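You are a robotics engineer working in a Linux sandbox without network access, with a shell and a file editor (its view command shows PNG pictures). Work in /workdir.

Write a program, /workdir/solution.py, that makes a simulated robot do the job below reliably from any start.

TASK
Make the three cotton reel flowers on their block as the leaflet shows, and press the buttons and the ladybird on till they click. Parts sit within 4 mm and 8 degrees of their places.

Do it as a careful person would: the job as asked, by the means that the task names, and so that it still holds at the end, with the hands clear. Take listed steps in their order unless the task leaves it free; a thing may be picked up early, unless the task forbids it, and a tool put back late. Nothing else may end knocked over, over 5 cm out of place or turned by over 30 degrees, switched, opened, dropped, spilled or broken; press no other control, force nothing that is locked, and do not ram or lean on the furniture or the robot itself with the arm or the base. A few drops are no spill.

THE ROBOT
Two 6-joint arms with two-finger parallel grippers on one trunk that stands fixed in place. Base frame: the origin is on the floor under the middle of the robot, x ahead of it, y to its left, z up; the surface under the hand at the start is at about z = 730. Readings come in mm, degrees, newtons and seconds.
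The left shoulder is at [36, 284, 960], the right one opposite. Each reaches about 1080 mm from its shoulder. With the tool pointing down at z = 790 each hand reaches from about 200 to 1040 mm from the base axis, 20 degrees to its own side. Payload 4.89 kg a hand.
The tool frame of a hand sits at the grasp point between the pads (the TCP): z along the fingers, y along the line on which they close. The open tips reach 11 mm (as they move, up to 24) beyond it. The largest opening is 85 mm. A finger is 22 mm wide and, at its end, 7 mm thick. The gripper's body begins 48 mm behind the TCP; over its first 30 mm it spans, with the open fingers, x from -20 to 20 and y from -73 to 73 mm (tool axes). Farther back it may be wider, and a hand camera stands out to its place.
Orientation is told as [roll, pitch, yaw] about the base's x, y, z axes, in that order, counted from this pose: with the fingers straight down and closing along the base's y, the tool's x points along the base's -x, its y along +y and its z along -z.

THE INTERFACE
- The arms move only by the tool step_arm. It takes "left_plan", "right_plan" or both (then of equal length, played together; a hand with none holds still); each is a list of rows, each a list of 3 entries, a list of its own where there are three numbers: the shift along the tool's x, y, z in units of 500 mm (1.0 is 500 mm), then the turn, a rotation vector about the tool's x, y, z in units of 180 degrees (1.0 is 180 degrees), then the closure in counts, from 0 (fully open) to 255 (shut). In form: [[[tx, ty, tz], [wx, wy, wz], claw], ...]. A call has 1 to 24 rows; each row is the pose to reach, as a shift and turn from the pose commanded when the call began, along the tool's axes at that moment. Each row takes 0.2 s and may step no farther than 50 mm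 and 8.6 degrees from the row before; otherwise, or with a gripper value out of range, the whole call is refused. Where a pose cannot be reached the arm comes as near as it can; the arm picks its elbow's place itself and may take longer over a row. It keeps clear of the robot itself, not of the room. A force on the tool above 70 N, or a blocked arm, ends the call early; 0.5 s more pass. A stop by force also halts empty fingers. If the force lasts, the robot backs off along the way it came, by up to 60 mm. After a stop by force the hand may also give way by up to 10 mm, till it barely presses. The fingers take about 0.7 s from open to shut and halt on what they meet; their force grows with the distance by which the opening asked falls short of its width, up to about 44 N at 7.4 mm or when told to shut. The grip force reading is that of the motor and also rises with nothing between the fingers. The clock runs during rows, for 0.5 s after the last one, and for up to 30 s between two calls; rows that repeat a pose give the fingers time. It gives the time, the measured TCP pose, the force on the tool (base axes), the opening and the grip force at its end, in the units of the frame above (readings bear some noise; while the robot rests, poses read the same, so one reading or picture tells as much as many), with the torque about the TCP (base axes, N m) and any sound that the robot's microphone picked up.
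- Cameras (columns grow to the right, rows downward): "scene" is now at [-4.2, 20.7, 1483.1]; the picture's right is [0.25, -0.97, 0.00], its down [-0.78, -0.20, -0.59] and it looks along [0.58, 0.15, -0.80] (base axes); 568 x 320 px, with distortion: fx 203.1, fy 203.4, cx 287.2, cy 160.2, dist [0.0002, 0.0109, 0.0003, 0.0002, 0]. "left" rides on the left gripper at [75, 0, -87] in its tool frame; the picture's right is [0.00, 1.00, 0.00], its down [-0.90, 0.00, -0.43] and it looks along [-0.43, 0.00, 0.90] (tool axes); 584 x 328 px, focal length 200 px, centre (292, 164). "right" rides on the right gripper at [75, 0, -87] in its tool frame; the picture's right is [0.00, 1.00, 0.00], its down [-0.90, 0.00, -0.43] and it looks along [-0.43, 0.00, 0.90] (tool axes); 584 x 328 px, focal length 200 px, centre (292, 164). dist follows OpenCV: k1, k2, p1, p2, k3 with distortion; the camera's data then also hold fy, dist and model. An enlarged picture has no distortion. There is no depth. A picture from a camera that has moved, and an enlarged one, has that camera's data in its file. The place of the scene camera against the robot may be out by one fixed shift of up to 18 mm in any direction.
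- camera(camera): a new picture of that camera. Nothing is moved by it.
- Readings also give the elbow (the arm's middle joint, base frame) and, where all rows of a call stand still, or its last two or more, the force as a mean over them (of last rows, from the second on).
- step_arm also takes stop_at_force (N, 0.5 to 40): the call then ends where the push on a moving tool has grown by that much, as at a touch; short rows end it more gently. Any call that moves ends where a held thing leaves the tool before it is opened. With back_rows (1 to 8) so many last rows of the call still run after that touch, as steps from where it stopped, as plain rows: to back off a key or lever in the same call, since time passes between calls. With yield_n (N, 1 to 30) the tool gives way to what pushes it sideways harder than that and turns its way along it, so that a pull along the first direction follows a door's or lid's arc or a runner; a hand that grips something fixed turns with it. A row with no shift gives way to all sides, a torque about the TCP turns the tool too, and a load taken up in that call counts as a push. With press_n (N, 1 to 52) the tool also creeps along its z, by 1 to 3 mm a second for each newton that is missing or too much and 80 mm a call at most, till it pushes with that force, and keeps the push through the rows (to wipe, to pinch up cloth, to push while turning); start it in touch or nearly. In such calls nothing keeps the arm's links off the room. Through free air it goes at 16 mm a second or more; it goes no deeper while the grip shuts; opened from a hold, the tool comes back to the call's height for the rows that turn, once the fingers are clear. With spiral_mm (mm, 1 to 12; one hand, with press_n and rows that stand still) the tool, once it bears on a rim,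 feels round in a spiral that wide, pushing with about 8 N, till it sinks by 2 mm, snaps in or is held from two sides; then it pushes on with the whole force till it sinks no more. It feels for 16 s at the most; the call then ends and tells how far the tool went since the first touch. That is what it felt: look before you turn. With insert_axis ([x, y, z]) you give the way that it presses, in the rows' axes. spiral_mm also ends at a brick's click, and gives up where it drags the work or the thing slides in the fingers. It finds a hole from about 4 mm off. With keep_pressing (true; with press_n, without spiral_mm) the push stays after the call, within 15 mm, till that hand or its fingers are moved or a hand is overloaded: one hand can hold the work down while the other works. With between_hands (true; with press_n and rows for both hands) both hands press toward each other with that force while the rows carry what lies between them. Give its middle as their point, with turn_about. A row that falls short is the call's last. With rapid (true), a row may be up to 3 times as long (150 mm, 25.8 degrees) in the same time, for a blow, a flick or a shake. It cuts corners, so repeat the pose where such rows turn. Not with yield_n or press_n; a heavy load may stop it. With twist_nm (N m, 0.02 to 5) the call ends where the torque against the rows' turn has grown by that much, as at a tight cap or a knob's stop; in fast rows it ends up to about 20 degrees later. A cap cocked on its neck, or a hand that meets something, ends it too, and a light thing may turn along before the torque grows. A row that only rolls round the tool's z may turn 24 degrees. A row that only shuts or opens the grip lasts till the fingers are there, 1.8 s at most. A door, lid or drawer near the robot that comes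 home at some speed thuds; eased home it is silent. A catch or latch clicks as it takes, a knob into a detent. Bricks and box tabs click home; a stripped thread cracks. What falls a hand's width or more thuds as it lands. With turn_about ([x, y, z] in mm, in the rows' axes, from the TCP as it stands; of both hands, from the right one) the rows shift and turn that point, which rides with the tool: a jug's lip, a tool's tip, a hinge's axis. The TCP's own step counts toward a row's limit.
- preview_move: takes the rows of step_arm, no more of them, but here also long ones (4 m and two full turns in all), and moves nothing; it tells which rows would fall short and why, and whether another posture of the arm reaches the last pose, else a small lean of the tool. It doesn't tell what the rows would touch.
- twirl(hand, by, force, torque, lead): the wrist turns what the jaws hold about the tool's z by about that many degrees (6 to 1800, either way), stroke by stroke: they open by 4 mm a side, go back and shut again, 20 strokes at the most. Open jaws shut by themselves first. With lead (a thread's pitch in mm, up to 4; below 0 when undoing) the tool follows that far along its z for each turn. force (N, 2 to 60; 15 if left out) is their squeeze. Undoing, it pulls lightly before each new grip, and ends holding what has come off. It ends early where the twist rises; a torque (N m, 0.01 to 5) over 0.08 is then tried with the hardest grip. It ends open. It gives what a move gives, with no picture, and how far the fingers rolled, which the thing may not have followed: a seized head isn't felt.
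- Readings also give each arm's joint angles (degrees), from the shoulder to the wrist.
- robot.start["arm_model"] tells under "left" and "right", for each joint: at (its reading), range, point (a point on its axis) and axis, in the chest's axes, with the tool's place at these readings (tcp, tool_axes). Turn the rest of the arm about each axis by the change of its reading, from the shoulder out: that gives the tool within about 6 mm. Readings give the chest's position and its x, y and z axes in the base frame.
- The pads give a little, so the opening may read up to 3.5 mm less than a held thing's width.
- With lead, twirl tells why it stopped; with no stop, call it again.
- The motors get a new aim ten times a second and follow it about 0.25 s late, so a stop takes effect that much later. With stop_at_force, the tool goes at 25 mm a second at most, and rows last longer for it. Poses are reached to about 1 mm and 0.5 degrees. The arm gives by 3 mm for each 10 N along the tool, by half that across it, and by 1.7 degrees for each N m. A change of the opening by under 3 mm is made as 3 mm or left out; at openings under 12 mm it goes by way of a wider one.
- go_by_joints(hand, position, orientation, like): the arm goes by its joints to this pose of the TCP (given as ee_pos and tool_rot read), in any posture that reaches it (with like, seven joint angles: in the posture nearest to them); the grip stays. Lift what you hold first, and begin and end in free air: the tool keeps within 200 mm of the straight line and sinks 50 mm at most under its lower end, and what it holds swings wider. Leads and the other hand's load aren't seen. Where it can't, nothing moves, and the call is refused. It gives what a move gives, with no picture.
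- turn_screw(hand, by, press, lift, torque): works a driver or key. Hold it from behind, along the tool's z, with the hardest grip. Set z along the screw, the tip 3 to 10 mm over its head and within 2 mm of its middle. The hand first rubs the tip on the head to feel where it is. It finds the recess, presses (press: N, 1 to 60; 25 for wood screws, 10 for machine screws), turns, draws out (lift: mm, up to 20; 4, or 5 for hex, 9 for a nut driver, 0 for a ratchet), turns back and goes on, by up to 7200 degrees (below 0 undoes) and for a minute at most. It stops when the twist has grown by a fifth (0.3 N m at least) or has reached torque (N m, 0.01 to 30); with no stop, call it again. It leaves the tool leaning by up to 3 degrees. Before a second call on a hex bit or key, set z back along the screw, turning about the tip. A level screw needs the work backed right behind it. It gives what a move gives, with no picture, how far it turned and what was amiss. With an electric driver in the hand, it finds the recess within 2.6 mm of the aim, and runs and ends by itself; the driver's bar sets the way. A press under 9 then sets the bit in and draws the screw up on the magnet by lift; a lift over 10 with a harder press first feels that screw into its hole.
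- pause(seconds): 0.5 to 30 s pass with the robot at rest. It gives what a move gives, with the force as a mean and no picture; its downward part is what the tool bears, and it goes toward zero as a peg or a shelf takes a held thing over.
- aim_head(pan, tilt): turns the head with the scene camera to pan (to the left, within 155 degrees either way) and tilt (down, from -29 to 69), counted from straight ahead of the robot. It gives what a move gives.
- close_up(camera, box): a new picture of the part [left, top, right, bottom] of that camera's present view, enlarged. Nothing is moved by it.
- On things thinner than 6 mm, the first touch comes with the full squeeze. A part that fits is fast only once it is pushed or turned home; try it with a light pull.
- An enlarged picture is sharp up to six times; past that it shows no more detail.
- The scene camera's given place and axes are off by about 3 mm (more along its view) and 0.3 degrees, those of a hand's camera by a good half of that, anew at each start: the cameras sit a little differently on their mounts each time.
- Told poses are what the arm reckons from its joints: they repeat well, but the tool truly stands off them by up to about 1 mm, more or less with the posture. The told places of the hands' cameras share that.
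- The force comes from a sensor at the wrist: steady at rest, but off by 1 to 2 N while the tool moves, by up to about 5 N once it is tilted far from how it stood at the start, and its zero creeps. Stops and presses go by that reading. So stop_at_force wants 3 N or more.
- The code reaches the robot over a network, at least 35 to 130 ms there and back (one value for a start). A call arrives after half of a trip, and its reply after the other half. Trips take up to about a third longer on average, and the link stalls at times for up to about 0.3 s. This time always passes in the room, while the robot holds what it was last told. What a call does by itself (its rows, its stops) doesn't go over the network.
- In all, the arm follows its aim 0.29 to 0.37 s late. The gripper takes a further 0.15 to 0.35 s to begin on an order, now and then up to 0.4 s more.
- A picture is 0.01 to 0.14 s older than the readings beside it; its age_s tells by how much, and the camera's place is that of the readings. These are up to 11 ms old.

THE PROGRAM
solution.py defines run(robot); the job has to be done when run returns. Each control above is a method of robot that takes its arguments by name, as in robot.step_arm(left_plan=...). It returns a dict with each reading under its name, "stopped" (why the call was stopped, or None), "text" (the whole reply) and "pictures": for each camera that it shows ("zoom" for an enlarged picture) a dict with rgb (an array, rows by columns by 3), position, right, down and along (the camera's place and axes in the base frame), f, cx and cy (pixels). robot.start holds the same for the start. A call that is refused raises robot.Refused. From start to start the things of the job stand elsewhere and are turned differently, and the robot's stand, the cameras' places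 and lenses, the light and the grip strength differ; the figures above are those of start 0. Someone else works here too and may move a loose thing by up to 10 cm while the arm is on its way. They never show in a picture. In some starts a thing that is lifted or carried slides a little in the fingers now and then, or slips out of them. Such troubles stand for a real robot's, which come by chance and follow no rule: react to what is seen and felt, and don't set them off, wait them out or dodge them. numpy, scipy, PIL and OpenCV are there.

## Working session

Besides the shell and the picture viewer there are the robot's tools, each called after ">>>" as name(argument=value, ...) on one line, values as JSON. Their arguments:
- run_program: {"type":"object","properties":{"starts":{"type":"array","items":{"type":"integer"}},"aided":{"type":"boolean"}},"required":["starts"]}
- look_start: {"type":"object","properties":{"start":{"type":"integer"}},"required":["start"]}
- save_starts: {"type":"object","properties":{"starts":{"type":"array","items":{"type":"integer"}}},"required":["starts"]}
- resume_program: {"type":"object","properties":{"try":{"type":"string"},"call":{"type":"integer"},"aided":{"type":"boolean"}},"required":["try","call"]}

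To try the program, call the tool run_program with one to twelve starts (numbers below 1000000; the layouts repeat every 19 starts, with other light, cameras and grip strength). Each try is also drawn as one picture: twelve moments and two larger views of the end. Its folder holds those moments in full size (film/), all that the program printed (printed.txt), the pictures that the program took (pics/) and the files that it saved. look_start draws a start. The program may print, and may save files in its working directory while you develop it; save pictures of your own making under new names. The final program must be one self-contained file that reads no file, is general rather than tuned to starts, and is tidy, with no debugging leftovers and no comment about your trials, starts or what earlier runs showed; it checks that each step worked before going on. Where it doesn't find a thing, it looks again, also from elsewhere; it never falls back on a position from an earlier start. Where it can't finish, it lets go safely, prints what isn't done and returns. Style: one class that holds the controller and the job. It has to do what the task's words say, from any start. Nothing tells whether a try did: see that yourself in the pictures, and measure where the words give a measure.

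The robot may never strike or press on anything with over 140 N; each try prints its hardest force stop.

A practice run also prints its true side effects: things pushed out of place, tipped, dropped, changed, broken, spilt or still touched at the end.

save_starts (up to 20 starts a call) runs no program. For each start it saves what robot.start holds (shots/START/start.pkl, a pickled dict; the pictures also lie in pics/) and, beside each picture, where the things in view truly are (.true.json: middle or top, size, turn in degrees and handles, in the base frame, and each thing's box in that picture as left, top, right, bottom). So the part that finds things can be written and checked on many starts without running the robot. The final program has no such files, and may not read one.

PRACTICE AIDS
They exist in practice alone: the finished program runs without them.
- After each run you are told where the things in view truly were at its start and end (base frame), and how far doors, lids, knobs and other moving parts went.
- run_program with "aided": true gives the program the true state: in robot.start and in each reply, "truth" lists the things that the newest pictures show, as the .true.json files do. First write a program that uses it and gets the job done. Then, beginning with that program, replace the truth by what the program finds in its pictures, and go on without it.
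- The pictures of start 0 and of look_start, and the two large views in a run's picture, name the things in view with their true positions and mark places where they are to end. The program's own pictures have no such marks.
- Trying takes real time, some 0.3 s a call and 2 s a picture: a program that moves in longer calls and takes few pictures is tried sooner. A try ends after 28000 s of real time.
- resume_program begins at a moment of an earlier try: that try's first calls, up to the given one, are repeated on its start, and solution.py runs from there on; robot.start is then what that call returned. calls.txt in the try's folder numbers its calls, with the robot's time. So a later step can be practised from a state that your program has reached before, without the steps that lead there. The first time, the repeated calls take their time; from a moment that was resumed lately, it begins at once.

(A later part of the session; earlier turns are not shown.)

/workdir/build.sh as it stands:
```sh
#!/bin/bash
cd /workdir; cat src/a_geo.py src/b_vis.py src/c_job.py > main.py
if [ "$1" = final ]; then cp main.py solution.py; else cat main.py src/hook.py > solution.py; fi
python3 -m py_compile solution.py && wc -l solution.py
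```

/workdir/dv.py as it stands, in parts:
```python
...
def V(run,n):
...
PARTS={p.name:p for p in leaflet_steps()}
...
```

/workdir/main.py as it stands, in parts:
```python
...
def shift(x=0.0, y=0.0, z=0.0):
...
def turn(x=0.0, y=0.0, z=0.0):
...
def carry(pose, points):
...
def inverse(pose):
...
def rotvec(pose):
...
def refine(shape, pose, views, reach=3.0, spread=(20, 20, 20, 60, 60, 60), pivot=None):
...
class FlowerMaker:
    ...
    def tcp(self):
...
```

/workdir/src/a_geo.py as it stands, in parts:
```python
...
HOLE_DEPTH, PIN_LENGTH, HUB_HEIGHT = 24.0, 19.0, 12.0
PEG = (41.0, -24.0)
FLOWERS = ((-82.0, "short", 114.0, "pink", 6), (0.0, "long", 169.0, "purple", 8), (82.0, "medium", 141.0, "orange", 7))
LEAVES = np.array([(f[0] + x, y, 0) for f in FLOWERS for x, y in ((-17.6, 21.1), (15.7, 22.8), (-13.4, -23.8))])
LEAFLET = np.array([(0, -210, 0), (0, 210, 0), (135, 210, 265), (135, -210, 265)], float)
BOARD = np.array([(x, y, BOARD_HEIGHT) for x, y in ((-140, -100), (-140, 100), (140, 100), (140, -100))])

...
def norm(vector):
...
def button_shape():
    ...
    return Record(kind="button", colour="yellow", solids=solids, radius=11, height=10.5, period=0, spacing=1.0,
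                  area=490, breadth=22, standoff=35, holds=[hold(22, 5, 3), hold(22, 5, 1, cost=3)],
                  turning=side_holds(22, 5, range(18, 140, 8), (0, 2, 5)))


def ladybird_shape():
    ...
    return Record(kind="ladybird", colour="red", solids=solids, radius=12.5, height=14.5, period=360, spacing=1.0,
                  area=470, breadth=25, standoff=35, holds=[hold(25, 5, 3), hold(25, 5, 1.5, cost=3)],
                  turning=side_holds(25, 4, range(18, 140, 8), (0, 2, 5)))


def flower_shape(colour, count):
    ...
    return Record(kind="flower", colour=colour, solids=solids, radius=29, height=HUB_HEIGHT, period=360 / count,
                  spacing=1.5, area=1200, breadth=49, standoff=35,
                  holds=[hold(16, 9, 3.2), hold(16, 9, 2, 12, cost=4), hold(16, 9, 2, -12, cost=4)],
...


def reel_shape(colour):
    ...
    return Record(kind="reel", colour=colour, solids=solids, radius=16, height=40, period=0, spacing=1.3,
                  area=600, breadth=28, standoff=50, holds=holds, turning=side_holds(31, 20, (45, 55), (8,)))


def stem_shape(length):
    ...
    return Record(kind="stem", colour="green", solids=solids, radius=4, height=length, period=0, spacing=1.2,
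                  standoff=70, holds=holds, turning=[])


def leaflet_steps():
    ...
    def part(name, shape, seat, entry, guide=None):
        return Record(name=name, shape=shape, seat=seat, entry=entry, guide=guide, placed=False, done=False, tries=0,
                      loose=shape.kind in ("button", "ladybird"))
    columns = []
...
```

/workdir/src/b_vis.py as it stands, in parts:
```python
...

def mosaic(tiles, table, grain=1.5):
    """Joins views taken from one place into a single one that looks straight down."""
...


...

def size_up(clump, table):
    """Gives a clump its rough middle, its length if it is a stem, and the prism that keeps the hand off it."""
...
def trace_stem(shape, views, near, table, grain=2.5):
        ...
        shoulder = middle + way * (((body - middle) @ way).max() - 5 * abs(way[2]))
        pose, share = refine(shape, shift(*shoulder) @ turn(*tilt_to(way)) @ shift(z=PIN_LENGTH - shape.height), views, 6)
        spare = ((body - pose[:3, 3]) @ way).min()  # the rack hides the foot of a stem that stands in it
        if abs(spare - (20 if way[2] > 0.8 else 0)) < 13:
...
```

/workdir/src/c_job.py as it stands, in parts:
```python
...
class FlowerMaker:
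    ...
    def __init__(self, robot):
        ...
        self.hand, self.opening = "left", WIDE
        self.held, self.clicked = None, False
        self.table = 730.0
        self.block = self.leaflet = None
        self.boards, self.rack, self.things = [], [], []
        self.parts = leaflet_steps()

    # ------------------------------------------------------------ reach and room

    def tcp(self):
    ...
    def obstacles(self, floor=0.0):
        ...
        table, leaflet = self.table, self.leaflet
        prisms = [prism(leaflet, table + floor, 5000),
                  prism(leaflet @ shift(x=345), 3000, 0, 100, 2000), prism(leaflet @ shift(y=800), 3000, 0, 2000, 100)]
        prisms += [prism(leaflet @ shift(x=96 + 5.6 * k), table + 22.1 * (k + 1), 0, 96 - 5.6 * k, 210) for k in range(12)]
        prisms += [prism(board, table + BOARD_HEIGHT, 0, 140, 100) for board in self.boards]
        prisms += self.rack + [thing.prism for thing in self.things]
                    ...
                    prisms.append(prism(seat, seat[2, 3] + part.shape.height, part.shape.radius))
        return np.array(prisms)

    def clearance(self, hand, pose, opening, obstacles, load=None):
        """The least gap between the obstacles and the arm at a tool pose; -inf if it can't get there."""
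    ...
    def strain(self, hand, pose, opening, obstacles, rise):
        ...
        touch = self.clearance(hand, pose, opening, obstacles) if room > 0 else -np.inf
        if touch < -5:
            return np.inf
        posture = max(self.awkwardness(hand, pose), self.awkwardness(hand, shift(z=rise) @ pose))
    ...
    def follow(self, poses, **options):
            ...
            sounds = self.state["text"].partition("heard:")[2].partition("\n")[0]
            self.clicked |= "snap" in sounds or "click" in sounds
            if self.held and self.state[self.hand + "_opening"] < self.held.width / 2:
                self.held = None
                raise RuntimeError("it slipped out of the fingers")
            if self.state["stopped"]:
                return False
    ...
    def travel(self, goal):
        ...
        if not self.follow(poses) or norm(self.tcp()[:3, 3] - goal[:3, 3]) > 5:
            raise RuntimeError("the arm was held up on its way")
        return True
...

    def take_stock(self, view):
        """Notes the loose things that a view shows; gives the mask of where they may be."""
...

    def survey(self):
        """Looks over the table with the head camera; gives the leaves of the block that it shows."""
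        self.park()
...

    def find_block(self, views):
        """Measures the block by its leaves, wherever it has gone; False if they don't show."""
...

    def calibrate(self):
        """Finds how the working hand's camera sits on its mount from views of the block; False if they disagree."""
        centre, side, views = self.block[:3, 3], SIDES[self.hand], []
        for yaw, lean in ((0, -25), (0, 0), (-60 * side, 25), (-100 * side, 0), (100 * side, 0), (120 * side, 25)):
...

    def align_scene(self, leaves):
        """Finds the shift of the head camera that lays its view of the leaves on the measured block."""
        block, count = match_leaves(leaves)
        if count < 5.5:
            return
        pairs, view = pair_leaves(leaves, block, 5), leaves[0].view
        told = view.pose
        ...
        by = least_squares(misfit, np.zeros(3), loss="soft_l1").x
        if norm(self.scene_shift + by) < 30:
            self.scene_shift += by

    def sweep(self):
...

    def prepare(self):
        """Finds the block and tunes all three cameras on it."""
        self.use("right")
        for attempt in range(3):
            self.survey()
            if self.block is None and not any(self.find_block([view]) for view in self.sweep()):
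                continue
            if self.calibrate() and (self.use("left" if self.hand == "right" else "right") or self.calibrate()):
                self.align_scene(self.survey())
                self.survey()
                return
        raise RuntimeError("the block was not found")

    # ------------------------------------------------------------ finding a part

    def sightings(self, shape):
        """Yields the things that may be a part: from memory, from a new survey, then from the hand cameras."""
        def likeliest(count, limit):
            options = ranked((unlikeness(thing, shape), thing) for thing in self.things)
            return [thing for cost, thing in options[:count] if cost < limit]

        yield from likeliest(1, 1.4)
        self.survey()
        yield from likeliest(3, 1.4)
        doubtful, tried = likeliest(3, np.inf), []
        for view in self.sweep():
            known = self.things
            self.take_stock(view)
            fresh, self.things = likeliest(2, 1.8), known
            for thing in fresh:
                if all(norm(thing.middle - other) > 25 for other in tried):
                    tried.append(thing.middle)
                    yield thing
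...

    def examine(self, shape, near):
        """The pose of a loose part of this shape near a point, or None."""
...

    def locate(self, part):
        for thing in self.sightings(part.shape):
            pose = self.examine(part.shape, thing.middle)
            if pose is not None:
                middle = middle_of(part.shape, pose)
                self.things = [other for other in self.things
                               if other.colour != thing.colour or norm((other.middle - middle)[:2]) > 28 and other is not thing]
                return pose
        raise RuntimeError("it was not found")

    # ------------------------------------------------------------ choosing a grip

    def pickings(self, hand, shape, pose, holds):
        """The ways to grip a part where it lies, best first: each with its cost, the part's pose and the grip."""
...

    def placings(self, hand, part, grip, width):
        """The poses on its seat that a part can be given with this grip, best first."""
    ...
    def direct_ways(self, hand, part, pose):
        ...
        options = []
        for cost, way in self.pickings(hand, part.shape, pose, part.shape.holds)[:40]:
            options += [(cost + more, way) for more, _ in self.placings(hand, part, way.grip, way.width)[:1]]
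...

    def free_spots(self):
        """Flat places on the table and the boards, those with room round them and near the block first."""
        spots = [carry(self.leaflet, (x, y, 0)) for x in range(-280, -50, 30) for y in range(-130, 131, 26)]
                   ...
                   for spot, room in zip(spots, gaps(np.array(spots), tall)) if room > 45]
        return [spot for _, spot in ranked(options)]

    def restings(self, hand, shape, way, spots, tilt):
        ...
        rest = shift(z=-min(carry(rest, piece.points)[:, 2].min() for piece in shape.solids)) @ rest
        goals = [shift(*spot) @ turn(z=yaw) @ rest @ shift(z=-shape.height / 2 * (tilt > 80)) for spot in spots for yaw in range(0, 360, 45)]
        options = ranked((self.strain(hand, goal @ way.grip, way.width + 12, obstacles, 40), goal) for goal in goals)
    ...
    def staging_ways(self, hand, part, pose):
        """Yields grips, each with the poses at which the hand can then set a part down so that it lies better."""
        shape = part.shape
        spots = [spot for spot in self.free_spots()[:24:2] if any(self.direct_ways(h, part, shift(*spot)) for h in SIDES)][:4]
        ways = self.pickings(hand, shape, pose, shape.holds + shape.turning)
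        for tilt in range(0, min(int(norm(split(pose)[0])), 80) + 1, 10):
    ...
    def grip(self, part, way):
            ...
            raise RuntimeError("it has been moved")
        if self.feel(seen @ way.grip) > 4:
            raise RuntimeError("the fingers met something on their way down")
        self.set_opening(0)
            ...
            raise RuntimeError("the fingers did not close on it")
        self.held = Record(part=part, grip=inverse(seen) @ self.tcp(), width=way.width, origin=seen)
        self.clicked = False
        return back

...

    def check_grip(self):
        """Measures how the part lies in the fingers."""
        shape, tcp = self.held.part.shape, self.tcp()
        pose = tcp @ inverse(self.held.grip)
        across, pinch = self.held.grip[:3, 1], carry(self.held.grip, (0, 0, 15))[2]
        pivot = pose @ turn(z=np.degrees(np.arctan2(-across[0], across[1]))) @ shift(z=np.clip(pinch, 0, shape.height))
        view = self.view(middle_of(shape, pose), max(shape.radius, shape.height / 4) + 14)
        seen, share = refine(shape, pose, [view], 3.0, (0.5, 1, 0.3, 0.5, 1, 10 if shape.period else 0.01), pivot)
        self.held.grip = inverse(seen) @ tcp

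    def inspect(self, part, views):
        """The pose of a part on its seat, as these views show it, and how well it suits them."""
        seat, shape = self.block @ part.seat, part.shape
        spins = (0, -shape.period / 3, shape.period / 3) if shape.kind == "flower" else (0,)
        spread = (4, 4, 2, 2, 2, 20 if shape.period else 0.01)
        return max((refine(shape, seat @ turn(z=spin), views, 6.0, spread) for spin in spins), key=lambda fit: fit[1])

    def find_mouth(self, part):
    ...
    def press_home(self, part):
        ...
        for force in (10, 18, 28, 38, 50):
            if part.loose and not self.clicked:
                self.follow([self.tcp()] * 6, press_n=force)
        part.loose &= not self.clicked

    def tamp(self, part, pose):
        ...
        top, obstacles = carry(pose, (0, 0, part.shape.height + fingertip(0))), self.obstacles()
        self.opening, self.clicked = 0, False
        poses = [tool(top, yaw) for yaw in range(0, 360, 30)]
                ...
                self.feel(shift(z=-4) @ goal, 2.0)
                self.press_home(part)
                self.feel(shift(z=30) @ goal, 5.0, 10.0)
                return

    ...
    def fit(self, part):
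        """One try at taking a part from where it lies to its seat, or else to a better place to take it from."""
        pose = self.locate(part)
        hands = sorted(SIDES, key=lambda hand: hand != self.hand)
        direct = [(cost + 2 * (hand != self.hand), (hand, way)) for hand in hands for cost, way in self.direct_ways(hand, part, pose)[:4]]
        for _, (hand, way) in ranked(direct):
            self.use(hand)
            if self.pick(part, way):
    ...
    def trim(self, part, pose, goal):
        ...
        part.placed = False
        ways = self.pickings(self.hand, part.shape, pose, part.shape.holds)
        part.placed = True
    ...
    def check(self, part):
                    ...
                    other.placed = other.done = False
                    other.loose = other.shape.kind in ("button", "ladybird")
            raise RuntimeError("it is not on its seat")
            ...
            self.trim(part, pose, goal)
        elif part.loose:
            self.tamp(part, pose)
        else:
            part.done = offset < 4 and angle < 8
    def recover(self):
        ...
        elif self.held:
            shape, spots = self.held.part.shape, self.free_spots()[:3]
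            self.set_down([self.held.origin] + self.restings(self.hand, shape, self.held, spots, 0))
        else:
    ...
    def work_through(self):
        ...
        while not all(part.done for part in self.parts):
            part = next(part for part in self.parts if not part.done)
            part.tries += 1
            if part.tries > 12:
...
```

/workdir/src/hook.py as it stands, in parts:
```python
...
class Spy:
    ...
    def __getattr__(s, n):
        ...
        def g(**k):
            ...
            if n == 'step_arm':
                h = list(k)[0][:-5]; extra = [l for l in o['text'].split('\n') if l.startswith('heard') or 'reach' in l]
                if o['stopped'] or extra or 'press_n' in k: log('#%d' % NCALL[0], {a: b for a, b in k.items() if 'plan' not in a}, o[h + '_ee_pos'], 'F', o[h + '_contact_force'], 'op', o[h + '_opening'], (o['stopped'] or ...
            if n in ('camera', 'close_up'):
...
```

View /workdir/pics/m.png

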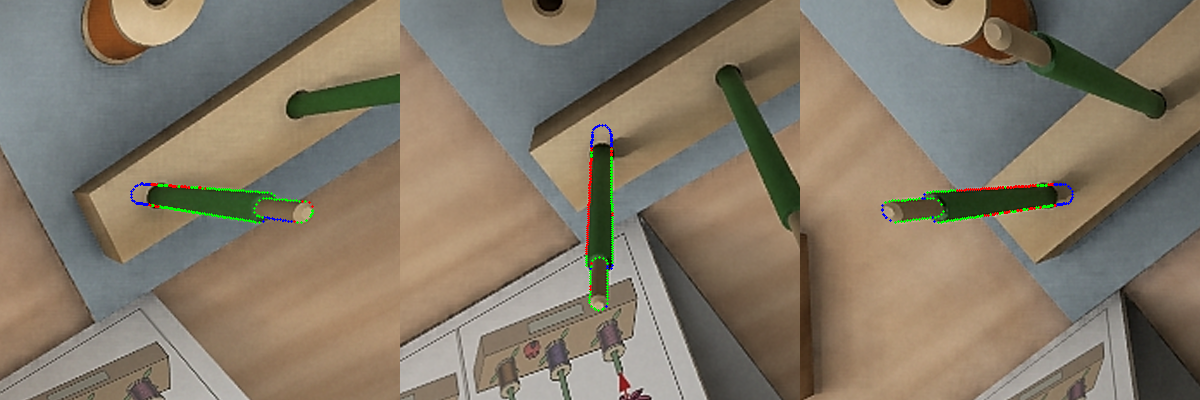

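```bash
cd /workdir && cat > /tmp/t.py <<'E'
exec(open('/workdir/dv.py').read())
v=V('017_start4',30)
name,grip=v.m['held']; shape=PARTS[name].shape; tcp=v.m['tcp']; pose=tcp@inverse(grip)
across, pinch = grip[:3, 1], carry(grip, (0, 0, 15))[2]
pivot = pose @ turn(z=np.degrees(np.arctan2(-across[0], across[1]))) @ shift(z=np.clip(pinch, 0, shape.height))
print([t for t in v.m['truth'] if 'lady' in t['name']])
for rx in (-12,0,12):
  for ry in (-24,-12,0,12,24):
    pv=pivot@turn(rx,ry)
    p,s=refine(shape,pv@inverse(pivot)@pose,[v],3.0,(3,1,3,4,10,10),pv)
    d=inverse(pivot)@p@inverse(pose)@pivot
    print(rx,ry,'%.2f'%s,d[:3,3],rotvec(d))
E
python3 /tmp/t.py; grep -n -B12 -A3 "MOVED purple" runs/017_start0/log.txt | cut -c1-150
```

```text
[{'name': 'wooden ladybird', 'centre': [398.0, 157.0, 798.0], 'size': [25.0, 28.0, 15.0], 'yaw': 124.0, 'tilt': 15, 'foot_top_z': [787.0, 809.0]}]
-12 -24 0.29 [-0.38 -0.35 -1.02] [-11.2  -21.13  -5.27]
-12 -12 0.43 [-1.08  0.66 -0.05] [-8.78 -6.89 -1.02]
-12 0 0.52 [-0.77  0.82  0.37] [-8.24 -3.06 -1.4 ]
-12 12 0.36 [ 0.55  0.69 -0.18] [-9.6   8.58 -0.06]
-12 24 0.32 [ 0.76  0.37 -0.14] [-11.15  25.22   0.69]
0 -24 0.23 [-0.53 -0.25 -0.6 ] [ -0.3  -21.17  -1.28]
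0 -12 0.49 [-0.88 -0.54 -0.65] [-1.22 -6.14 -0.23]
0 0 0.50 [-0.46 -0.65 -0.42] [-0.45 -3.39 -0.93]
0 12 0.47 [ 0.06 -0.59 -0.13] [-0.4   1.3  -0.69]
0 24 0.41 [ 1.53 -0.18  0.78] [-0.12 22.31  0.12]
12 -24 0.29 [-0.96 -0.6   0.47] [ 11.99 -19.06  -1.39]
12 -12 0.41 [-1.63 -1.5   1.29] [ 7.57 -2.42 -2.63]
12 0 0.36 [-1.01 -1.3   1.56] [ 8.42  3.47 -4.63]
12 12 0.43 [ 0.92 -0.03  0.32] [11.19 23.59  3.35]
12 24 0.46 [ 1.12 -0.09  0.31] [11.8  26.18  3.26]
158-  > press_home medium stem #228 left
159-  > let_go 49.00 #228 left
160-    - feel <T [517.  239.7 901. ] t0.4 y-9.3> 5.00 10.00 = 0.22
161-> check medium stem #230 left
162-  > measure medium stem #230 left
163-    > inspect medium stem [2] #236 left
164-      ~ refine stem [61, 62] by [0.1 0.4 0.1] [-0.1  0.2  0. ] share 0.79 err [ 0.4  0.8 -0.2] tilt 0.2/0 yaw 0.0
165-      = (<P [517.4 240.5 742.3] t0.2 y37.0> 0.79)
166-    = (<P [517.4 240.5 742.3] t0.2 y37.0> <P [517.3 240.4 742.2] t0.0 y37.0>)
167-> fit pink reel #236 left
168-  > locate pink reel #236 left
169-    > examine reel [384.9 592.6 752.2] #236 left
170:      !! MOVED purple cotton reel [362. 501. 758.] [382. 445. 758.] 0
171-      - search reel [3] [384.9 592.6 752.2] = (<P [385.2 591.4 735. ] t17.8 y84.3> 0.77)
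172-      = <P [385.2 591.4 735. ] t17.8 y84.3>
173-    = <P [385.2 591.4 735. ] t17.8 y84.3>
```

```bash
cd /workdir && cp -r src src_v1 && python3 - <<'E'
import re
def sub(path, pairs):
    s=open(path).read()
    for a,b in pairs:
        assert s.count(a)==1,(s.count(a),a)
        s=s.replace(a,b)
    open(path,'w').write(s)

sub('src/a_geo.py',[
('''BOARD = np.array([(x, y, BOARD_HEIGHT)''','''TABLE_TOP = np.array([(x, y, 10) for x in (-350, 240) for y in (-520, 650)], float)
FAR_WALL, LEFT_WALL = 206.0, 595.0
BOARD = np.array([(x, y, BOARD_HEIGHT)'''),
('''        return Record(name=name, shape=shape, seat=seat, entry=entry, guide=guide, placed=False, done=False, tries=0,
                      loose=shape.kind in ("button", "ladybird"))''','''        return Record(name=name, shape=shape, seat=seat, entry=entry, guide=guide, placed=False, done=False,
                      loose=shape.kind in CLICKING, tries=0, regrips=0, tried=[])'''),
('''PEG = (41.0, -24.0)''','''PEG = (41.0, -24.0)
CLICKING = ("button", "ladybird")'''),
('area=490, breadth=22, standoff=35,','area=490, breadth=22, standoff=35, in_view=0.72,'),
('area=470, breadth=25, standoff=35,','area=470, breadth=25, standoff=35, in_view=0.78,'),
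('breadth=49, standoff=35,','breadth=49, standoff=35, in_view=0.56,'),
('area=600, breadth=28, standoff=50,','area=600, breadth=28, standoff=50, in_view=0.9,'),
('standoff=70, holds','standoff=70, in_view=0.6, holds'),
])
sub('src/b_vis.py',[
('''def mosaic(tiles, table, grain=1.5):''','''def mosaic(tiles, table, grain=1.5):'''),
('''def size_up(clump, table):''','''def table_mask(view, leaflet):
    """Where a view shows the table, less the leaflet."""
    outside = np.ones(view.light.shape, np.uint8)
    blank(outside, view, carry(leaflet, TABLE_TOP))
    mask = 1 - outside
    blank(mask, view, carry(leaflet, LEAFLET * (1, 1.02, 1) - (4, 0, 0)))
    return mask


def size_up(clump, table):'''),
('''        pose, share = refine(shape, shift(*shoulder) @ turn(*tilt_to(way)) @ shift(z=PIN_LENGTH - shape.height), views, 6)
''','''        rough = refine(shape, shift(*shoulder) @ turn(*tilt_to(way)) @ shift(z=PIN_LENGTH - shape.height), views, 6)[0]
        pose, share = max((refine(shape, rough @ shift(z=z), views) for z in (0, -6, 6)), key=lambda fit: fit[1])
'''),
])
s=open('src/c_job.py').read()
def between(a,b,new):
    global s
    i=s.index(a); j=s.index(b,i)
    s=s[:i]+new+s[j:]
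def rep(a,b):
    global s
    assert s.count(a)==1,(s.count(a),a)
    s=s.replace(a,b)

rep('''        self.held, self.clicked = None, False
        self.table = 730.0
''','''        self.table, self.doubt, self.wall_margin = 730.0, 25.0, 0.0
''')
rep('''        self.parts = leaflet_steps()
''','''        self.parts = leaflet_steps()
        self.part = self.parts[0]
        self.held = None
''')
rep('''        prisms = [prism(leaflet, table + floor, 5000),
                  prism(leaflet @ shift(x=345), 3000, 0, 100, 2000), prism(leaflet @ shift(y=800), 3000, 0, 2000, 100)]
''','''        prisms = [prism(leaflet, table + floor, 5000),
                  prism(leaflet @ shift(x=FAR_WALL + 100), 3000, self.wall_margin, 100, 2000),
                  prism(leaflet @ shift(y=LEFT_WALL + 100), 3000, self.wall_margin, 2000, 100)]
''')
rep('''        return np.array(prisms)

    def clearance''','''        return np.array(prisms) + self.doubt * np.eye(8)[6]

    def clearance''')
rep('''        if touch < -5:
            return np.inf''','''        if touch < -1.5:
            return np.inf''')
rep('''            self.clicked |= "snap" in sounds or "click" in sounds
            if self.held and self.state[self.hand + "_opening"] < self.held.width / 2:
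                self.held = None
                raise RuntimeError("it slipped out of the fingers")
''','''            if "snap" in sounds or "click" in sounds:
                self.part.loose = False
            if self.held and self.state[self.hand + "_opening"] < self.held.width / 2:
                self.held = None
                self.part.placed = norm((self.tcp() - self.block @ self.part.seat)[:2, 3]) < 35  # it may be on its seat
                raise RuntimeError("it slipped out of the fingers")
''')
rep('''            raise RuntimeError("the arm was held up on its way")''','''            self.wall_margin += 15
            raise RuntimeError("the arm was held up on its way")''')
between('    def take_stock(self, view):','    def find_block(self, views):','''    def overview(self):
        """The table from above, put together from views of the head camera."""
        self.park()
        tiles = [self.view(np.array([540, y, self.table]), 240, "scene") for y in (560, 280, 0, -260)]
        if "scene" not in self.casts:
            self.balance("scene", tiles)
        return mosaic(tiles, self.table)

    def distant_leaves(self, view):
        found = clumps(view, "green", self.table + BLOCK_HEIGHT, table_mask(view, self.leaflet))
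        return [leaf for leaf in found if 45 < leaf.area < 220 and max(leaf.box[1]) < 35]

    def loose_things(self, view):
        """The coloured things that a view shows on the table, apart from the parts that are fitted."""
        free = table_mask(view, self.leaflet)
        for part in self.parts:
            if part.placed:
                radius = part.shape.radius + 9
                blank(free, view, carry(self.block @ part.seat, lathe([(radius, -4), (radius, part.shape.height + 4)])))
        found = [clump for colour in HUES for clump in clumps(view, colour, self.table + 14, free, 4.0)]
        return [size_up(clump, self.table) for clump in found
                if clump.vivid > 0.19 and clump.area > 120 and (clump.colour != "green" or max(clump.box[1]) > 50)]

    def survey(self, view=None):
        """Notes where the block and the loose things are now."""
        view = view or self.overview()
        block, count = match_leaves(self.distant_leaves(view))
        if count > 5.5 and (self.block is None or norm(carry(block, LEAVES) - carry(self.block, LEAVES)).max() > 20):
            self.block = block
        self.things = self.loose_things(view)

    def map_room(self):
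        """Finds the leaflet, which also tells where the walls are, the two boards and the rack of stems."""
        view = self.overview()
        self.leaflet = find_leaflet(view, self.table)
        self.boards = find_boards(view, self.leaflet)
        self.survey(view)
        feet = [thing.foot - self.leaflet[:3, 3] for thing in self.things if thing.foot is not None]
        self.rack = [prism(shift(*foot) @ self.leaflet, self.table + RACK_HEIGHT, 4, 15, 32) for foot in feet]

''')
rep('''    def calibrate(self):
        """Finds how the working hand's camera sits on its mount from views of the block; False if they disagree."""
        centre, side, views = self.block[:3, 3], SIDES[self.hand], []''','''    def calibrate(self, hand):
        """Finds how a hand's camera sits on its mount from views of the block; False if they disagree."""
        self.use(hand)
        centre, side, views = self.block[:3, 3], SIDES[hand], []''')
rep('''    def align_scene(self, leaves):
        """Finds the shift of the head camera that lays its view of the leaves on the measured block."""
        block, count = match_leaves(leaves)
        if count < 5.5:
            return
''','''    def align_scene(self):
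        """Finds the shift of the head camera that lays its view of the leaves on the measured block; False if none does."""
        leaves = self.distant_leaves(self.overview())
        block, count = match_leaves(leaves)
        if count < 5.5:
            return False
''')
rep('''        if norm(self.scene_shift + by) < 30:
            self.scene_shift += by
''','''        if norm(by) > 35:
            return False
        self.scene_shift, self.doubt = self.scene_shift + by, 0.0
        return True
''')
between('    def prepare(self):','    # ------------------------------------------------------------ finding a part','''    def prepare(self):
        """Finds the block and tunes all three cameras on it."""
        self.use("right")
        for _ in range(3):
            self.map_room()
            found = self.block is not None or any(self.find_block([view]) for view in self.sweep())
            if found and self.calibrate("right") and self.calibrate("left") and self.align_scene():
                self.map_room()
                return
        raise RuntimeError("the block was not found")

''')
between('    def sightings(self, shape):','    def examine(self','''    def sightings(self, shape):
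        """Yields the things that may be a part: from memory, from a new survey, then from the hand cameras."""
        def likeliest(things, count, limit):
            return [thing for cost, thing in ranked((unlikeness(t, shape), t) for t in things)[:count] if cost < limit]

        yield from likeliest(self.things, 1, 1.4)
        self.survey()
        yield from likeliest(self.things, 3, 1.4)
        tried = []
        for view in self.sweep():
            for thing in likeliest(self.loose_things(view), 2, 1.8):
                if all(norm(thing.middle - other) > 25 for other in tried):
                    tried.append(thing.middle)
                    yield thing
        yield from likeliest(self.things, 3, np.inf)

''')
between('    def locate(self, part):','    # ------------------------------------------------------------ choosing a grip','''    def locate(self, part):
        """The pose of a loose part; everything else on the table is noted anew as an obstacle."""
        for sighting in self.sightings(part.shape):
            pose = self.examine(part.shape, sighting.middle)
            if pose is not None:
                self.survey()
                middle = middle_of(part.shape, pose)
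                self.things = [thing for thing in self.things
                               if thing.colour != sighting.colour or norm(project(thing.view, middle) - thing.pixel) > 18]
                return pose
        raise RuntimeError("it was not found")

''')
between('    def pickings(self','    def placings(self','''    def pickings(self, hand, part, pose, holds):
        """The ways to grip a part where it lies, best first: each with its cost, the part's pose and the grip."""
        shape, obstacles, options, senses = part.shape, self.obstacles(), [], [pose]
        if shape.kind == "reel":  # either end may go on top
            senses = [p for p in (pose, pose @ shift(z=shape.height) @ turn(y=180)) if p[2, 2] > -0.5]
        for sense in senses:
            level = np.degrees(np.arctan2(sense[2, 1], sense[2, 0]))
            for spin, choice in itertools.product(level + np.arange(0, 360, 15), holds):
                grip = turn(z=spin) @ choice.pose
                tcp = sense @ grip
                if abs(tcp[2, 1]) < 0.6:
                    cost = choice.cost + 5 * abs(tcp[2, 1]) + self.strain(hand, tcp, choice.width + 14, obstacles, shape.standoff)
                    cost += 8 * sum(norm((tcp - old)[:3, 3]) < 15 and abs(tcp[:3, 1] @ old[:3, 1]) > 0.95 for old in part.tried)
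                    if shape.kind == "ladybird":  # a finger that meets its head at an angle twists it
                        cost += np.interp(abs(grip[1, 1]), (0.55, 0.73, 0.85, 0.95, 0.98), (0, 2, 9, 9, 4))
                    options.append((cost, Record(pose=sense, grip=grip, width=choice.width)))
        return ranked(options)

''')
rep('self.pickings(hand, part.shape, pose, part.shape.holds)[:40]','self.pickings(hand, part, pose, part.shape.holds)[:40]')
rep('self.pickings(hand, shape, pose, shape.holds + shape.turning)','self.pickings(hand, part, pose, shape.holds + shape.turning)')
rep('self.pickings(self.hand, part.shape, pose, part.shape.holds)','self.pickings(self.hand, part, pose, part.shape.holds)')
rep('''    def free_spots(self):
        """Flat places on the table and the boards, those with room round them and near the block first."""''','''    def free_spots(self, part):
        """A few flat places with room round them, near the block, from which a hand can take a part to its seat."""''')
rep('''        return [spot for _, spot in ranked(options)]
''','''        handy = (spot for _, spot in ranked(options)[:24:2] if any(self.direct_ways(hand, part, shift(*spot)) for hand in SIDES))
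        return list(itertools.islice(handy, 4))
''')
rep(' @ rest @ shift(z=-shape.height / 2 * (tilt > 80)) for',' @ rest for')
rep('''        shape = part.shape
        spots = [spot for spot in self.free_spots()[:24:2] if any(self.direct_ways(h, part, shift(*spot)) for h in SIDES)][:4]
''','''        shape, spots = part.shape, self.free_spots(part)
''')
rep('''        if self.feel(seen @ way.grip) > 4:
            raise''','''        part.tried.append(seen @ way.grip)
        if self.feel(seen @ way.grip) > 2.5:
            raise''')
rep('''        self.held = Record(part=part, grip=inverse(seen) @ self.tcp(), width=way.width, origin=seen)
        self.clicked = False
''','''        self.held = Record(part=part, grip=inverse(seen) @ self.tcp(), width=way.width, origin=seen)
''')
between('    def check_grip(self):','    def inspect(self','''    def check_grip(self):
        """Measures how the part lies in the fingers; one that has slid or sits askew is gripped anew if it can be."""
        part, tcp = self.held.part, self.tcp()
        shape, pose = part.shape, tcp @ inverse(self.held.grip)
        across, pinch = self.held.grip[:3, 1], carry(self.held.grip, (0, 0, 15))[2]
        pivot = pose @ turn(z=np.degrees(np.arctan2(-across[0], across[1]))) @ shift(z=np.clip(pinch, 0, shape.height))
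        view = self.view(middle_of(shape, pose), max(shape.radius, shape.height / 4) + 14)
        spin = 10 if shape.period else 0.01
        seen, share = refine(shape, pose, [view], 3.0, (0.5, 1, 0.3, 0.5, 1, spin), pivot)
        slid, better = refine(shape, pose, [view], 6.0, (3, 1, 3, 1, 8, spin), pivot)
        sound = share > 0.75 * shape.in_view and better < share + 0.2
        self.held.grip = inverse(slid if better > share + 0.2 else seen) @ tcp
        if not sound and shape.kind != "stem" and part.regrips < 2:
            part.regrips += 1
            raise RuntimeError("it has slid in the fingers")

''')
rep('''            if part.loose and not self.clicked:
                self.follow([self.tcp()] * 6, press_n=force)
        part.loose &= not self.clicked
''','''            if part.loose:
                self.follow([self.tcp()] * 6, press_n=force)
''')
rep('self.opening, self.clicked = 0, False','self.opening = 0')
rep('''                self.press_home(part)
                self.feel(shift(z=30) @ goal, 5.0, 10.0)''','''                self.press_home(part)
                part.loose = False
                self.feel(shift(z=30) @ goal, 5.0, 10.0)''')
rep('''        pose = self.locate(part)
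        hands =''','''        pose = self.locate(part)
        if norm((pose - self.block @ part.seat)[:2, 3]) < 6:
            part.placed = True
            return
        hands =''')
rep('other.loose = other.shape.kind in ("button", "ladybird")','other.loose = other.shape.kind in CLICKING')
rep('''            shape, spots = self.held.part.shape, self.free_spots()[:3]
            self.set_down([self.held.origin] + self.restings(self.hand, shape, self.held, spots, 0))''','''            shape, spots = self.part.shape, self.free_spots(self.part)
            goals = [] if shape.kind == "stem" else self.restings(self.hand, shape, self.held, spots, 0)[:6]
            self.set_down(goals + [self.held.origin])''')
rep('''            part = next(part for part in self.parts if not part.done)
''','''            part = self.part = next(part for part in self.parts if not part.done)
''')
open('src/c_job.py','w').write(s)
h=open('src/hook.py').read()
h=h.replace("(o['stopped'] or '')[:60], extra)","(o['stopped'] or '')[:90], extra)").replace("l.startswith('heard') or 'reach' in l]","l.startswith('heard') or 'reach' in l or 'leant' in l]")
h=h.replace("def survey(self):\n    o = _survey(self)","def survey(self, view=None):\n    o = _survey(self, view)")
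open('src/hook.py','w').write(h)
E
./build.sh; cat t_plan.py
```

```text
1558 solution.py
import re,pickle,time,sys
exec(open('/workdir/main.py').read())
np.set_printoptions(suppress=True,precision=1,linewidth=200)
L={}; s=None
for l in open('/workdir/all_truth.txt'):
    if l.startswith('==='): s=int(l.split()[-1]); L[s]=[]; continue
    m=re.match(r'\s+(.*?) \[(.*?)\] \[(.*?)\] (\S+) (\d+) \[(.*?)\]',l)
    if m: L[s].append(dict(name=m[1],c=np.array(eval(m[2])),yaw=float(m[4]),tilt=int(m[5]),top=eval(m[6])[1]))
start=pickle.load(open('shots/0/start.pkl','rb'))
rng=np.random.default_rng(int(sys.argv[1]) if len(sys.argv)>1 else 0)
for s,T in [(s,L[s]) for s in (1,3,4,5,11,13,14,16,17)]:
    M=FlowerMaker(Record(start=start)); t0=time.time()
    g=lambda n:[t for t in T if n in t['name']]
    c=g('long')[0]['c']+[45,-338,0]; M.leaflet=shift(c[0],c[1],730); M.boards=[M.leaflet@shift(-140,k*280) for k in(1,-1)]
    b=g('block')[0]; M.block=shift(*b['c'][:2],766)@turn(z=b['yaw'])
    M.rack=[prism(shift(*t['c']),764,4,15,32) for t in g('stem') if 'board' not in t['name']]
    items=[t for t in T if not any(k in t['name'] for k in('board','block','leaflet'))]
    for t in items:
        n=t['name']; t['thing']=Record(prism=prism(shift(*t['c']),*( (t['top']+8,10) if 'stem' in n else (782,24) if 'reel' in n else (758,31) if 'tin' in n else (758,17))))
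    shirt=Record(prism=prism(M.leaflet@shift(74,505),800,4,100,100)); out=[]
    for p in M.parts:
        k=p.shape.kind; cand=[t for t in items if k in t['name'] and (k in('ladybird','button') or p.name.split()[0] in t['name'])]
        if not cand: out.append('?'); p.placed=True; continue
        t=cand[0]; M.things=[x['thing'] for x in items]+[shirt]
        h=min(SIDES,key=lambda n:(130-t['c'][1])*SIDES[n]); M.hand=h; nv=len(M.viewpoints(t['c'],AROUND,None))
        items=[x for x in items if x is not t]; M.things=[x['thing'] for x in items]+[shirt]
        # tilt away from the nearest board edge
        bd=min(M.boards,key=lambda B:norm(B[:3,3]-t['c'])); q=carry(inverse(bd),t['c']); a=(0 if q[0]>0 else 180) if abs(abs(q[0])-140)<abs(abs(q[1])-100) else (90 if q[1]>0 else -90)
        if t['tilt']>60: a=rng.uniform(0,360)
        P=shift(*t['c'])@turn(z=a)@turn(y=t['tilt'])@turn(z=t['yaw']-a)@shift(z=-p.shape.height/2)
        r={hh:M.direct_ways(hh,p,P) for hh in SIDES}; best=min([(v[0][0],hh,v[0][1]) for hh,v in r.items() if v],key=lambda x:x[0],default=None)
        txt='%s%.0f'%(best[1][0],best[0]) if best else 'NONE:'+p.name+str([len(list(itertools.islice(M.staging_ways(hh,p,P),2))) for hh in SIDES])
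        if best:
            M.hand=best[1]; w=best[2]; M.held=Record(part=p,grip=w.grip,width=w.width)
            pl=M.placings(M.hand,p,w.grip,w.width)[0][1]
            if not M.viewpoints(carry(M.block@p.seat,p.entry*UP),PAST,pl@w.grip): txt+='NOPAST'
            M.held=None
        out.append(txt+('' if nv else 'NOLOOK')); p.placed=True
    print(s,' '.join(out),'%.0fs'%(time.time()-t0),flush=True)
```

```bash
cd /workdir && sed -i 's/for s in (1,3,4,5,11,13,14,16,17)\]/for s in (eval(sys.argv[2]) if len(sys.argv)>2 else range(19))]/' t_plan.py && (python3 t_plan.py 0 "range(0,10)" > o1.txt 2>&1 & python3 t_plan.py 0 "range(10,19)" > o2.txt 2>&1; wait); cat o1.txt o2.txt
```

```text
Still running in the background as job /tmp/bash_jobs.1000/00437abc8cb7 (pid 4369).
```

```bash
cd /workdir && cat o1.txt o2.txt; uptime; ps aux --sort=-%cpu | head -4 | cut -c1-150
```

```text
0 l0 l4 l0 l0 NONE:pink reel[0, 0] NONE:purple reel[0, 0] NONE:orange reel[0, 0] NONE:pink flower[0, 0] NONE:purple flower[0, 0] NONE:orange flower[0, 0] NONE:button on the pink flower[0, 0] NONE:button on the purple flower[0, 0] NONE:button on the orange flower[0, 0] 88s
1 NONE:ladybird[2, 2] l4 l0 l0 NONE:pink reel[0, 0] NONE:purple reel[0, 0] NONE:orange reel[0, 0] NONE:pink flower[0, 0] NONE:purple flower[0, 0] NONE:orange flower[0, 0] NONE:button on the pink flower[0, 0] NONE:button on the purple flower[0, 0] NONE:button on the orange flower[0, 0] 101s
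2 NONE:ladybird[2, 2] l4 l0 l0 NONE:pink reel[0, 0] NONE:purple reel[0, 0] NONE:orange reel[0, 0] NONE:pink flower[0, 0] NONE:purple flower[0, 0] NONE:orange flower[0, 0] NONE:button on the pink flower[0, 0] NONE:button on the purple flower[0, 0] NONE:button on the orange flower[0, 0] 106s
3 NONE:ladybird[0, 0] l4 l0 l0 NONE:pink reel[0, 0] NONE:purple reel[0, 0] NONE:orange reel[0, 0] NONE:pink flower[0, 0] NONE:purple flower[0, 0] NONE:orange flower[0, 0] NONE:button on the pink flower[0, 0] NONE:button on the purple flower[0, 0] NONE:button on the orange flower[0, 0] 105s
4 NONE:ladybird[0, 0] l4 l0 l0 NONE:pink reel[0, 0] NONE:purple reel[0, 0] NONE:orange reel[0, 0] NONE:pink flower[0, 0] NONE:purple flower[0, 0] NONE:orange flower[0, 0] NONE:button on the pink flower[0, 0] NONE:button on the purple flower[0, 0] NONE:button on the orange flower[0, 0] 90s
5 NONE:ladybird[2, 2] l4 l0 l0 NONE:pink reel[0, 0] NONE:purple reel[0, 0] NONE:orange reel[0, 0] NONE:pink flower[0, 0] NONE:purple flower[0, 0] NONE:orange flower[0, 0] NONE:button on the pink flower[0, 0] NONE:button on the purple flower[0, 0] NONE:button on the orange flower[0, 0] 100s
10 l4 l4 l0 l0 NONE:pink reel[0, 0] NONE:purple reel[0, 0] NONE:orange reel[0, 0] NONE:pink flower[0, 0] NONE:purple flower[0, 0] NONE:orange flower[0, 0] NONE:button on the pink flower[0, 0] NONE:button on the purple flower[0, 0] NONE:button on the orange flower[0, 0] 79s
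11 NONE:ladybird[0, 0] l4 l0 l0 NONE:pink reel[0, 0] NONE:purple reel[0, 0] NONE:orange reel[0, 0] NONE:pink flower[0, 0] NONE:purple flower[0, 0] NONE:orange flower[0, 0] NONE:button on the pink flower[0, 0] NONE:button on the purple flower[0, 0] NONE:button on the orange flower[0, 0] 113s
12 l0 l4 l0 l0 NONE:pink reel[0, 0] NONE:purple reel[0, 0] ? NONE:pink flower[0, 0] NONE:purple flower[0, 0] NONE:orange flower[0, 0] NONE:button on the pink flower[0, 0] NONE:button on the purple flower[0, 0] NONE:button on the orange flower[0, 0] 68s
13 r17 l4 l0 l0 NONE:pink reel[0, 0] NONE:purple reel[0, 0] NONE:orange reel[0, 0] NONE:pink flower[0, 0] NONE:purple flower[0, 0] NONE:orange flower[0, 0] NONE:button on the pink flower[0, 0] NONE:button on the purple flower[0, 0] NONE:button on the orange flower[0, 0] 98s
14 NONE:ladybird[2, 2] l4 l0 l0 NONE:pink reel[0, 0] NONE:purple reel[0, 0] NONE:orange reel[0, 0] NONE:pink flower[0, 0] NONE:purple flower[0, 0] NONE:orange flower[0, 0] NONE:button on the pink flower[0, 0] NONE:button on the purple flower[0, 0] NONE:button on the orange flower[0, 0] 92s
15 r1 l4 l0 l0 NONE:pink reel[0, 0] NONE:purple reel[0, 0] NONE:orange reel[0, 0] NONE:pink flower[0, 0] NONE:purple flower[0, 0] NONE:orange flower[0, 0] NONE:button on the pink flower[0, 0] NONE:button on the purple flower[0, 0] NONE:button on the orange flower[0, 0] 93s
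 15:35:41 up  4:09,  0 users,  load average: 2.00, 1.75, 0.97
USER       PID %CPU %MEM    VSZ   RSS TTY      STAT START   TIME COMMAND
root        51  0.7  0.0      0     0 ?        S    11:25   1:56 [kswapd0]
```

```bash
cd /workdir && kill -- -$(cat /tmp/bash_jobs.1000/00437abc8cb7/pid); sed -i 's/M=FlowerMaker(Record(start=start)); t0/M=FlowerMaker(Record(start=start)); M.doubt=0; t0/' t_plan.py && (timeout 500 python3 t_plan.py 0 "range(0,10)" > o1.txt 2>&1 & timeout 500 python3 t_plan.py 0 "range(10,19)" > o2.txt 2>&1; wait); cat o1.txt o2.txt
```

```text
0 l0 l0 l0 l0 l1 l0 l0 l0 l0 r0 r0 l3 r0 6s
1 r3 l0 l0 l0 l9 l3 l0 r1 r1 r0 r0 r0 r0 6s
2 r1 l0 l0 l0 l1 NONE:purple reel[2, 0] l0 r1 l0 r0 l0 l0 r0 7s
3 r5 l0 l0 l0 l15 l2 l0 r1 l0 l0 r0 r0 l0 6s
4 r15 l0 l0 l0 l0 l6 l0 r5 l0 l0 l0 NONE:button on the purple flower[2, 2] l3 9s
5 l5 l0 l0 l0 r1 r1 r1 l0 l0 l0 r0 r0 r0 6s
6 r0 l0 l0 l0 l2 l2 l0 r0 r0 r0 r0 r0 l2 6s
7 l0 l0 l0 l0 l0 l0 l1 l1 r1 l0 l0 r0 r3 6s
8 l0 l0 l0 l0 l1 l0 l0 r0 l0 r0 r0 r0 l14 6s
9 l0 l0 l0 l0 l0 l0 l0 r0 r0 r0 l3 r0 r0 6s
10 r1 l0 l0 l0 l2 l0 l0 r0 r0 l0 r0 r0 r0 6s
11 l5 l0 l0 l0 l0 r2 l0 l0 r0 l0 NONE:button on the pink flower[2, 2] l0 l3 8s
12 l0 l0 l0 l0 l1 l0 ? r0 l0 l0 r0 r0 l3 6s
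13 r3 l0 l0 l0 l1 l1 l0 r0 r0 r0 r0 r0 NONE:button on the orange flower[2, 2] 8s
14 r1 l0 l0 l0 l0 l0 l0 r0 r0 r1 NONE:button on the pink flower[2, 2] l1 l2 8s
15 l0 l0 l0 l0 l1 l1 l0 l0 r1 l1 r0 l0 r0 6s
16 r7 l0 l0 l0 l3 l4 l3 l5 l1 r0 l0 l0 l0 5s
17 l14 l0 l0 l0 l0 l4 l0 l1 r0 r0 l5 l0 r3 6s
18 l0 r0 l0 l0 l0 l0 l0 l0 r1 l0 l0 r3 r0 6s
```

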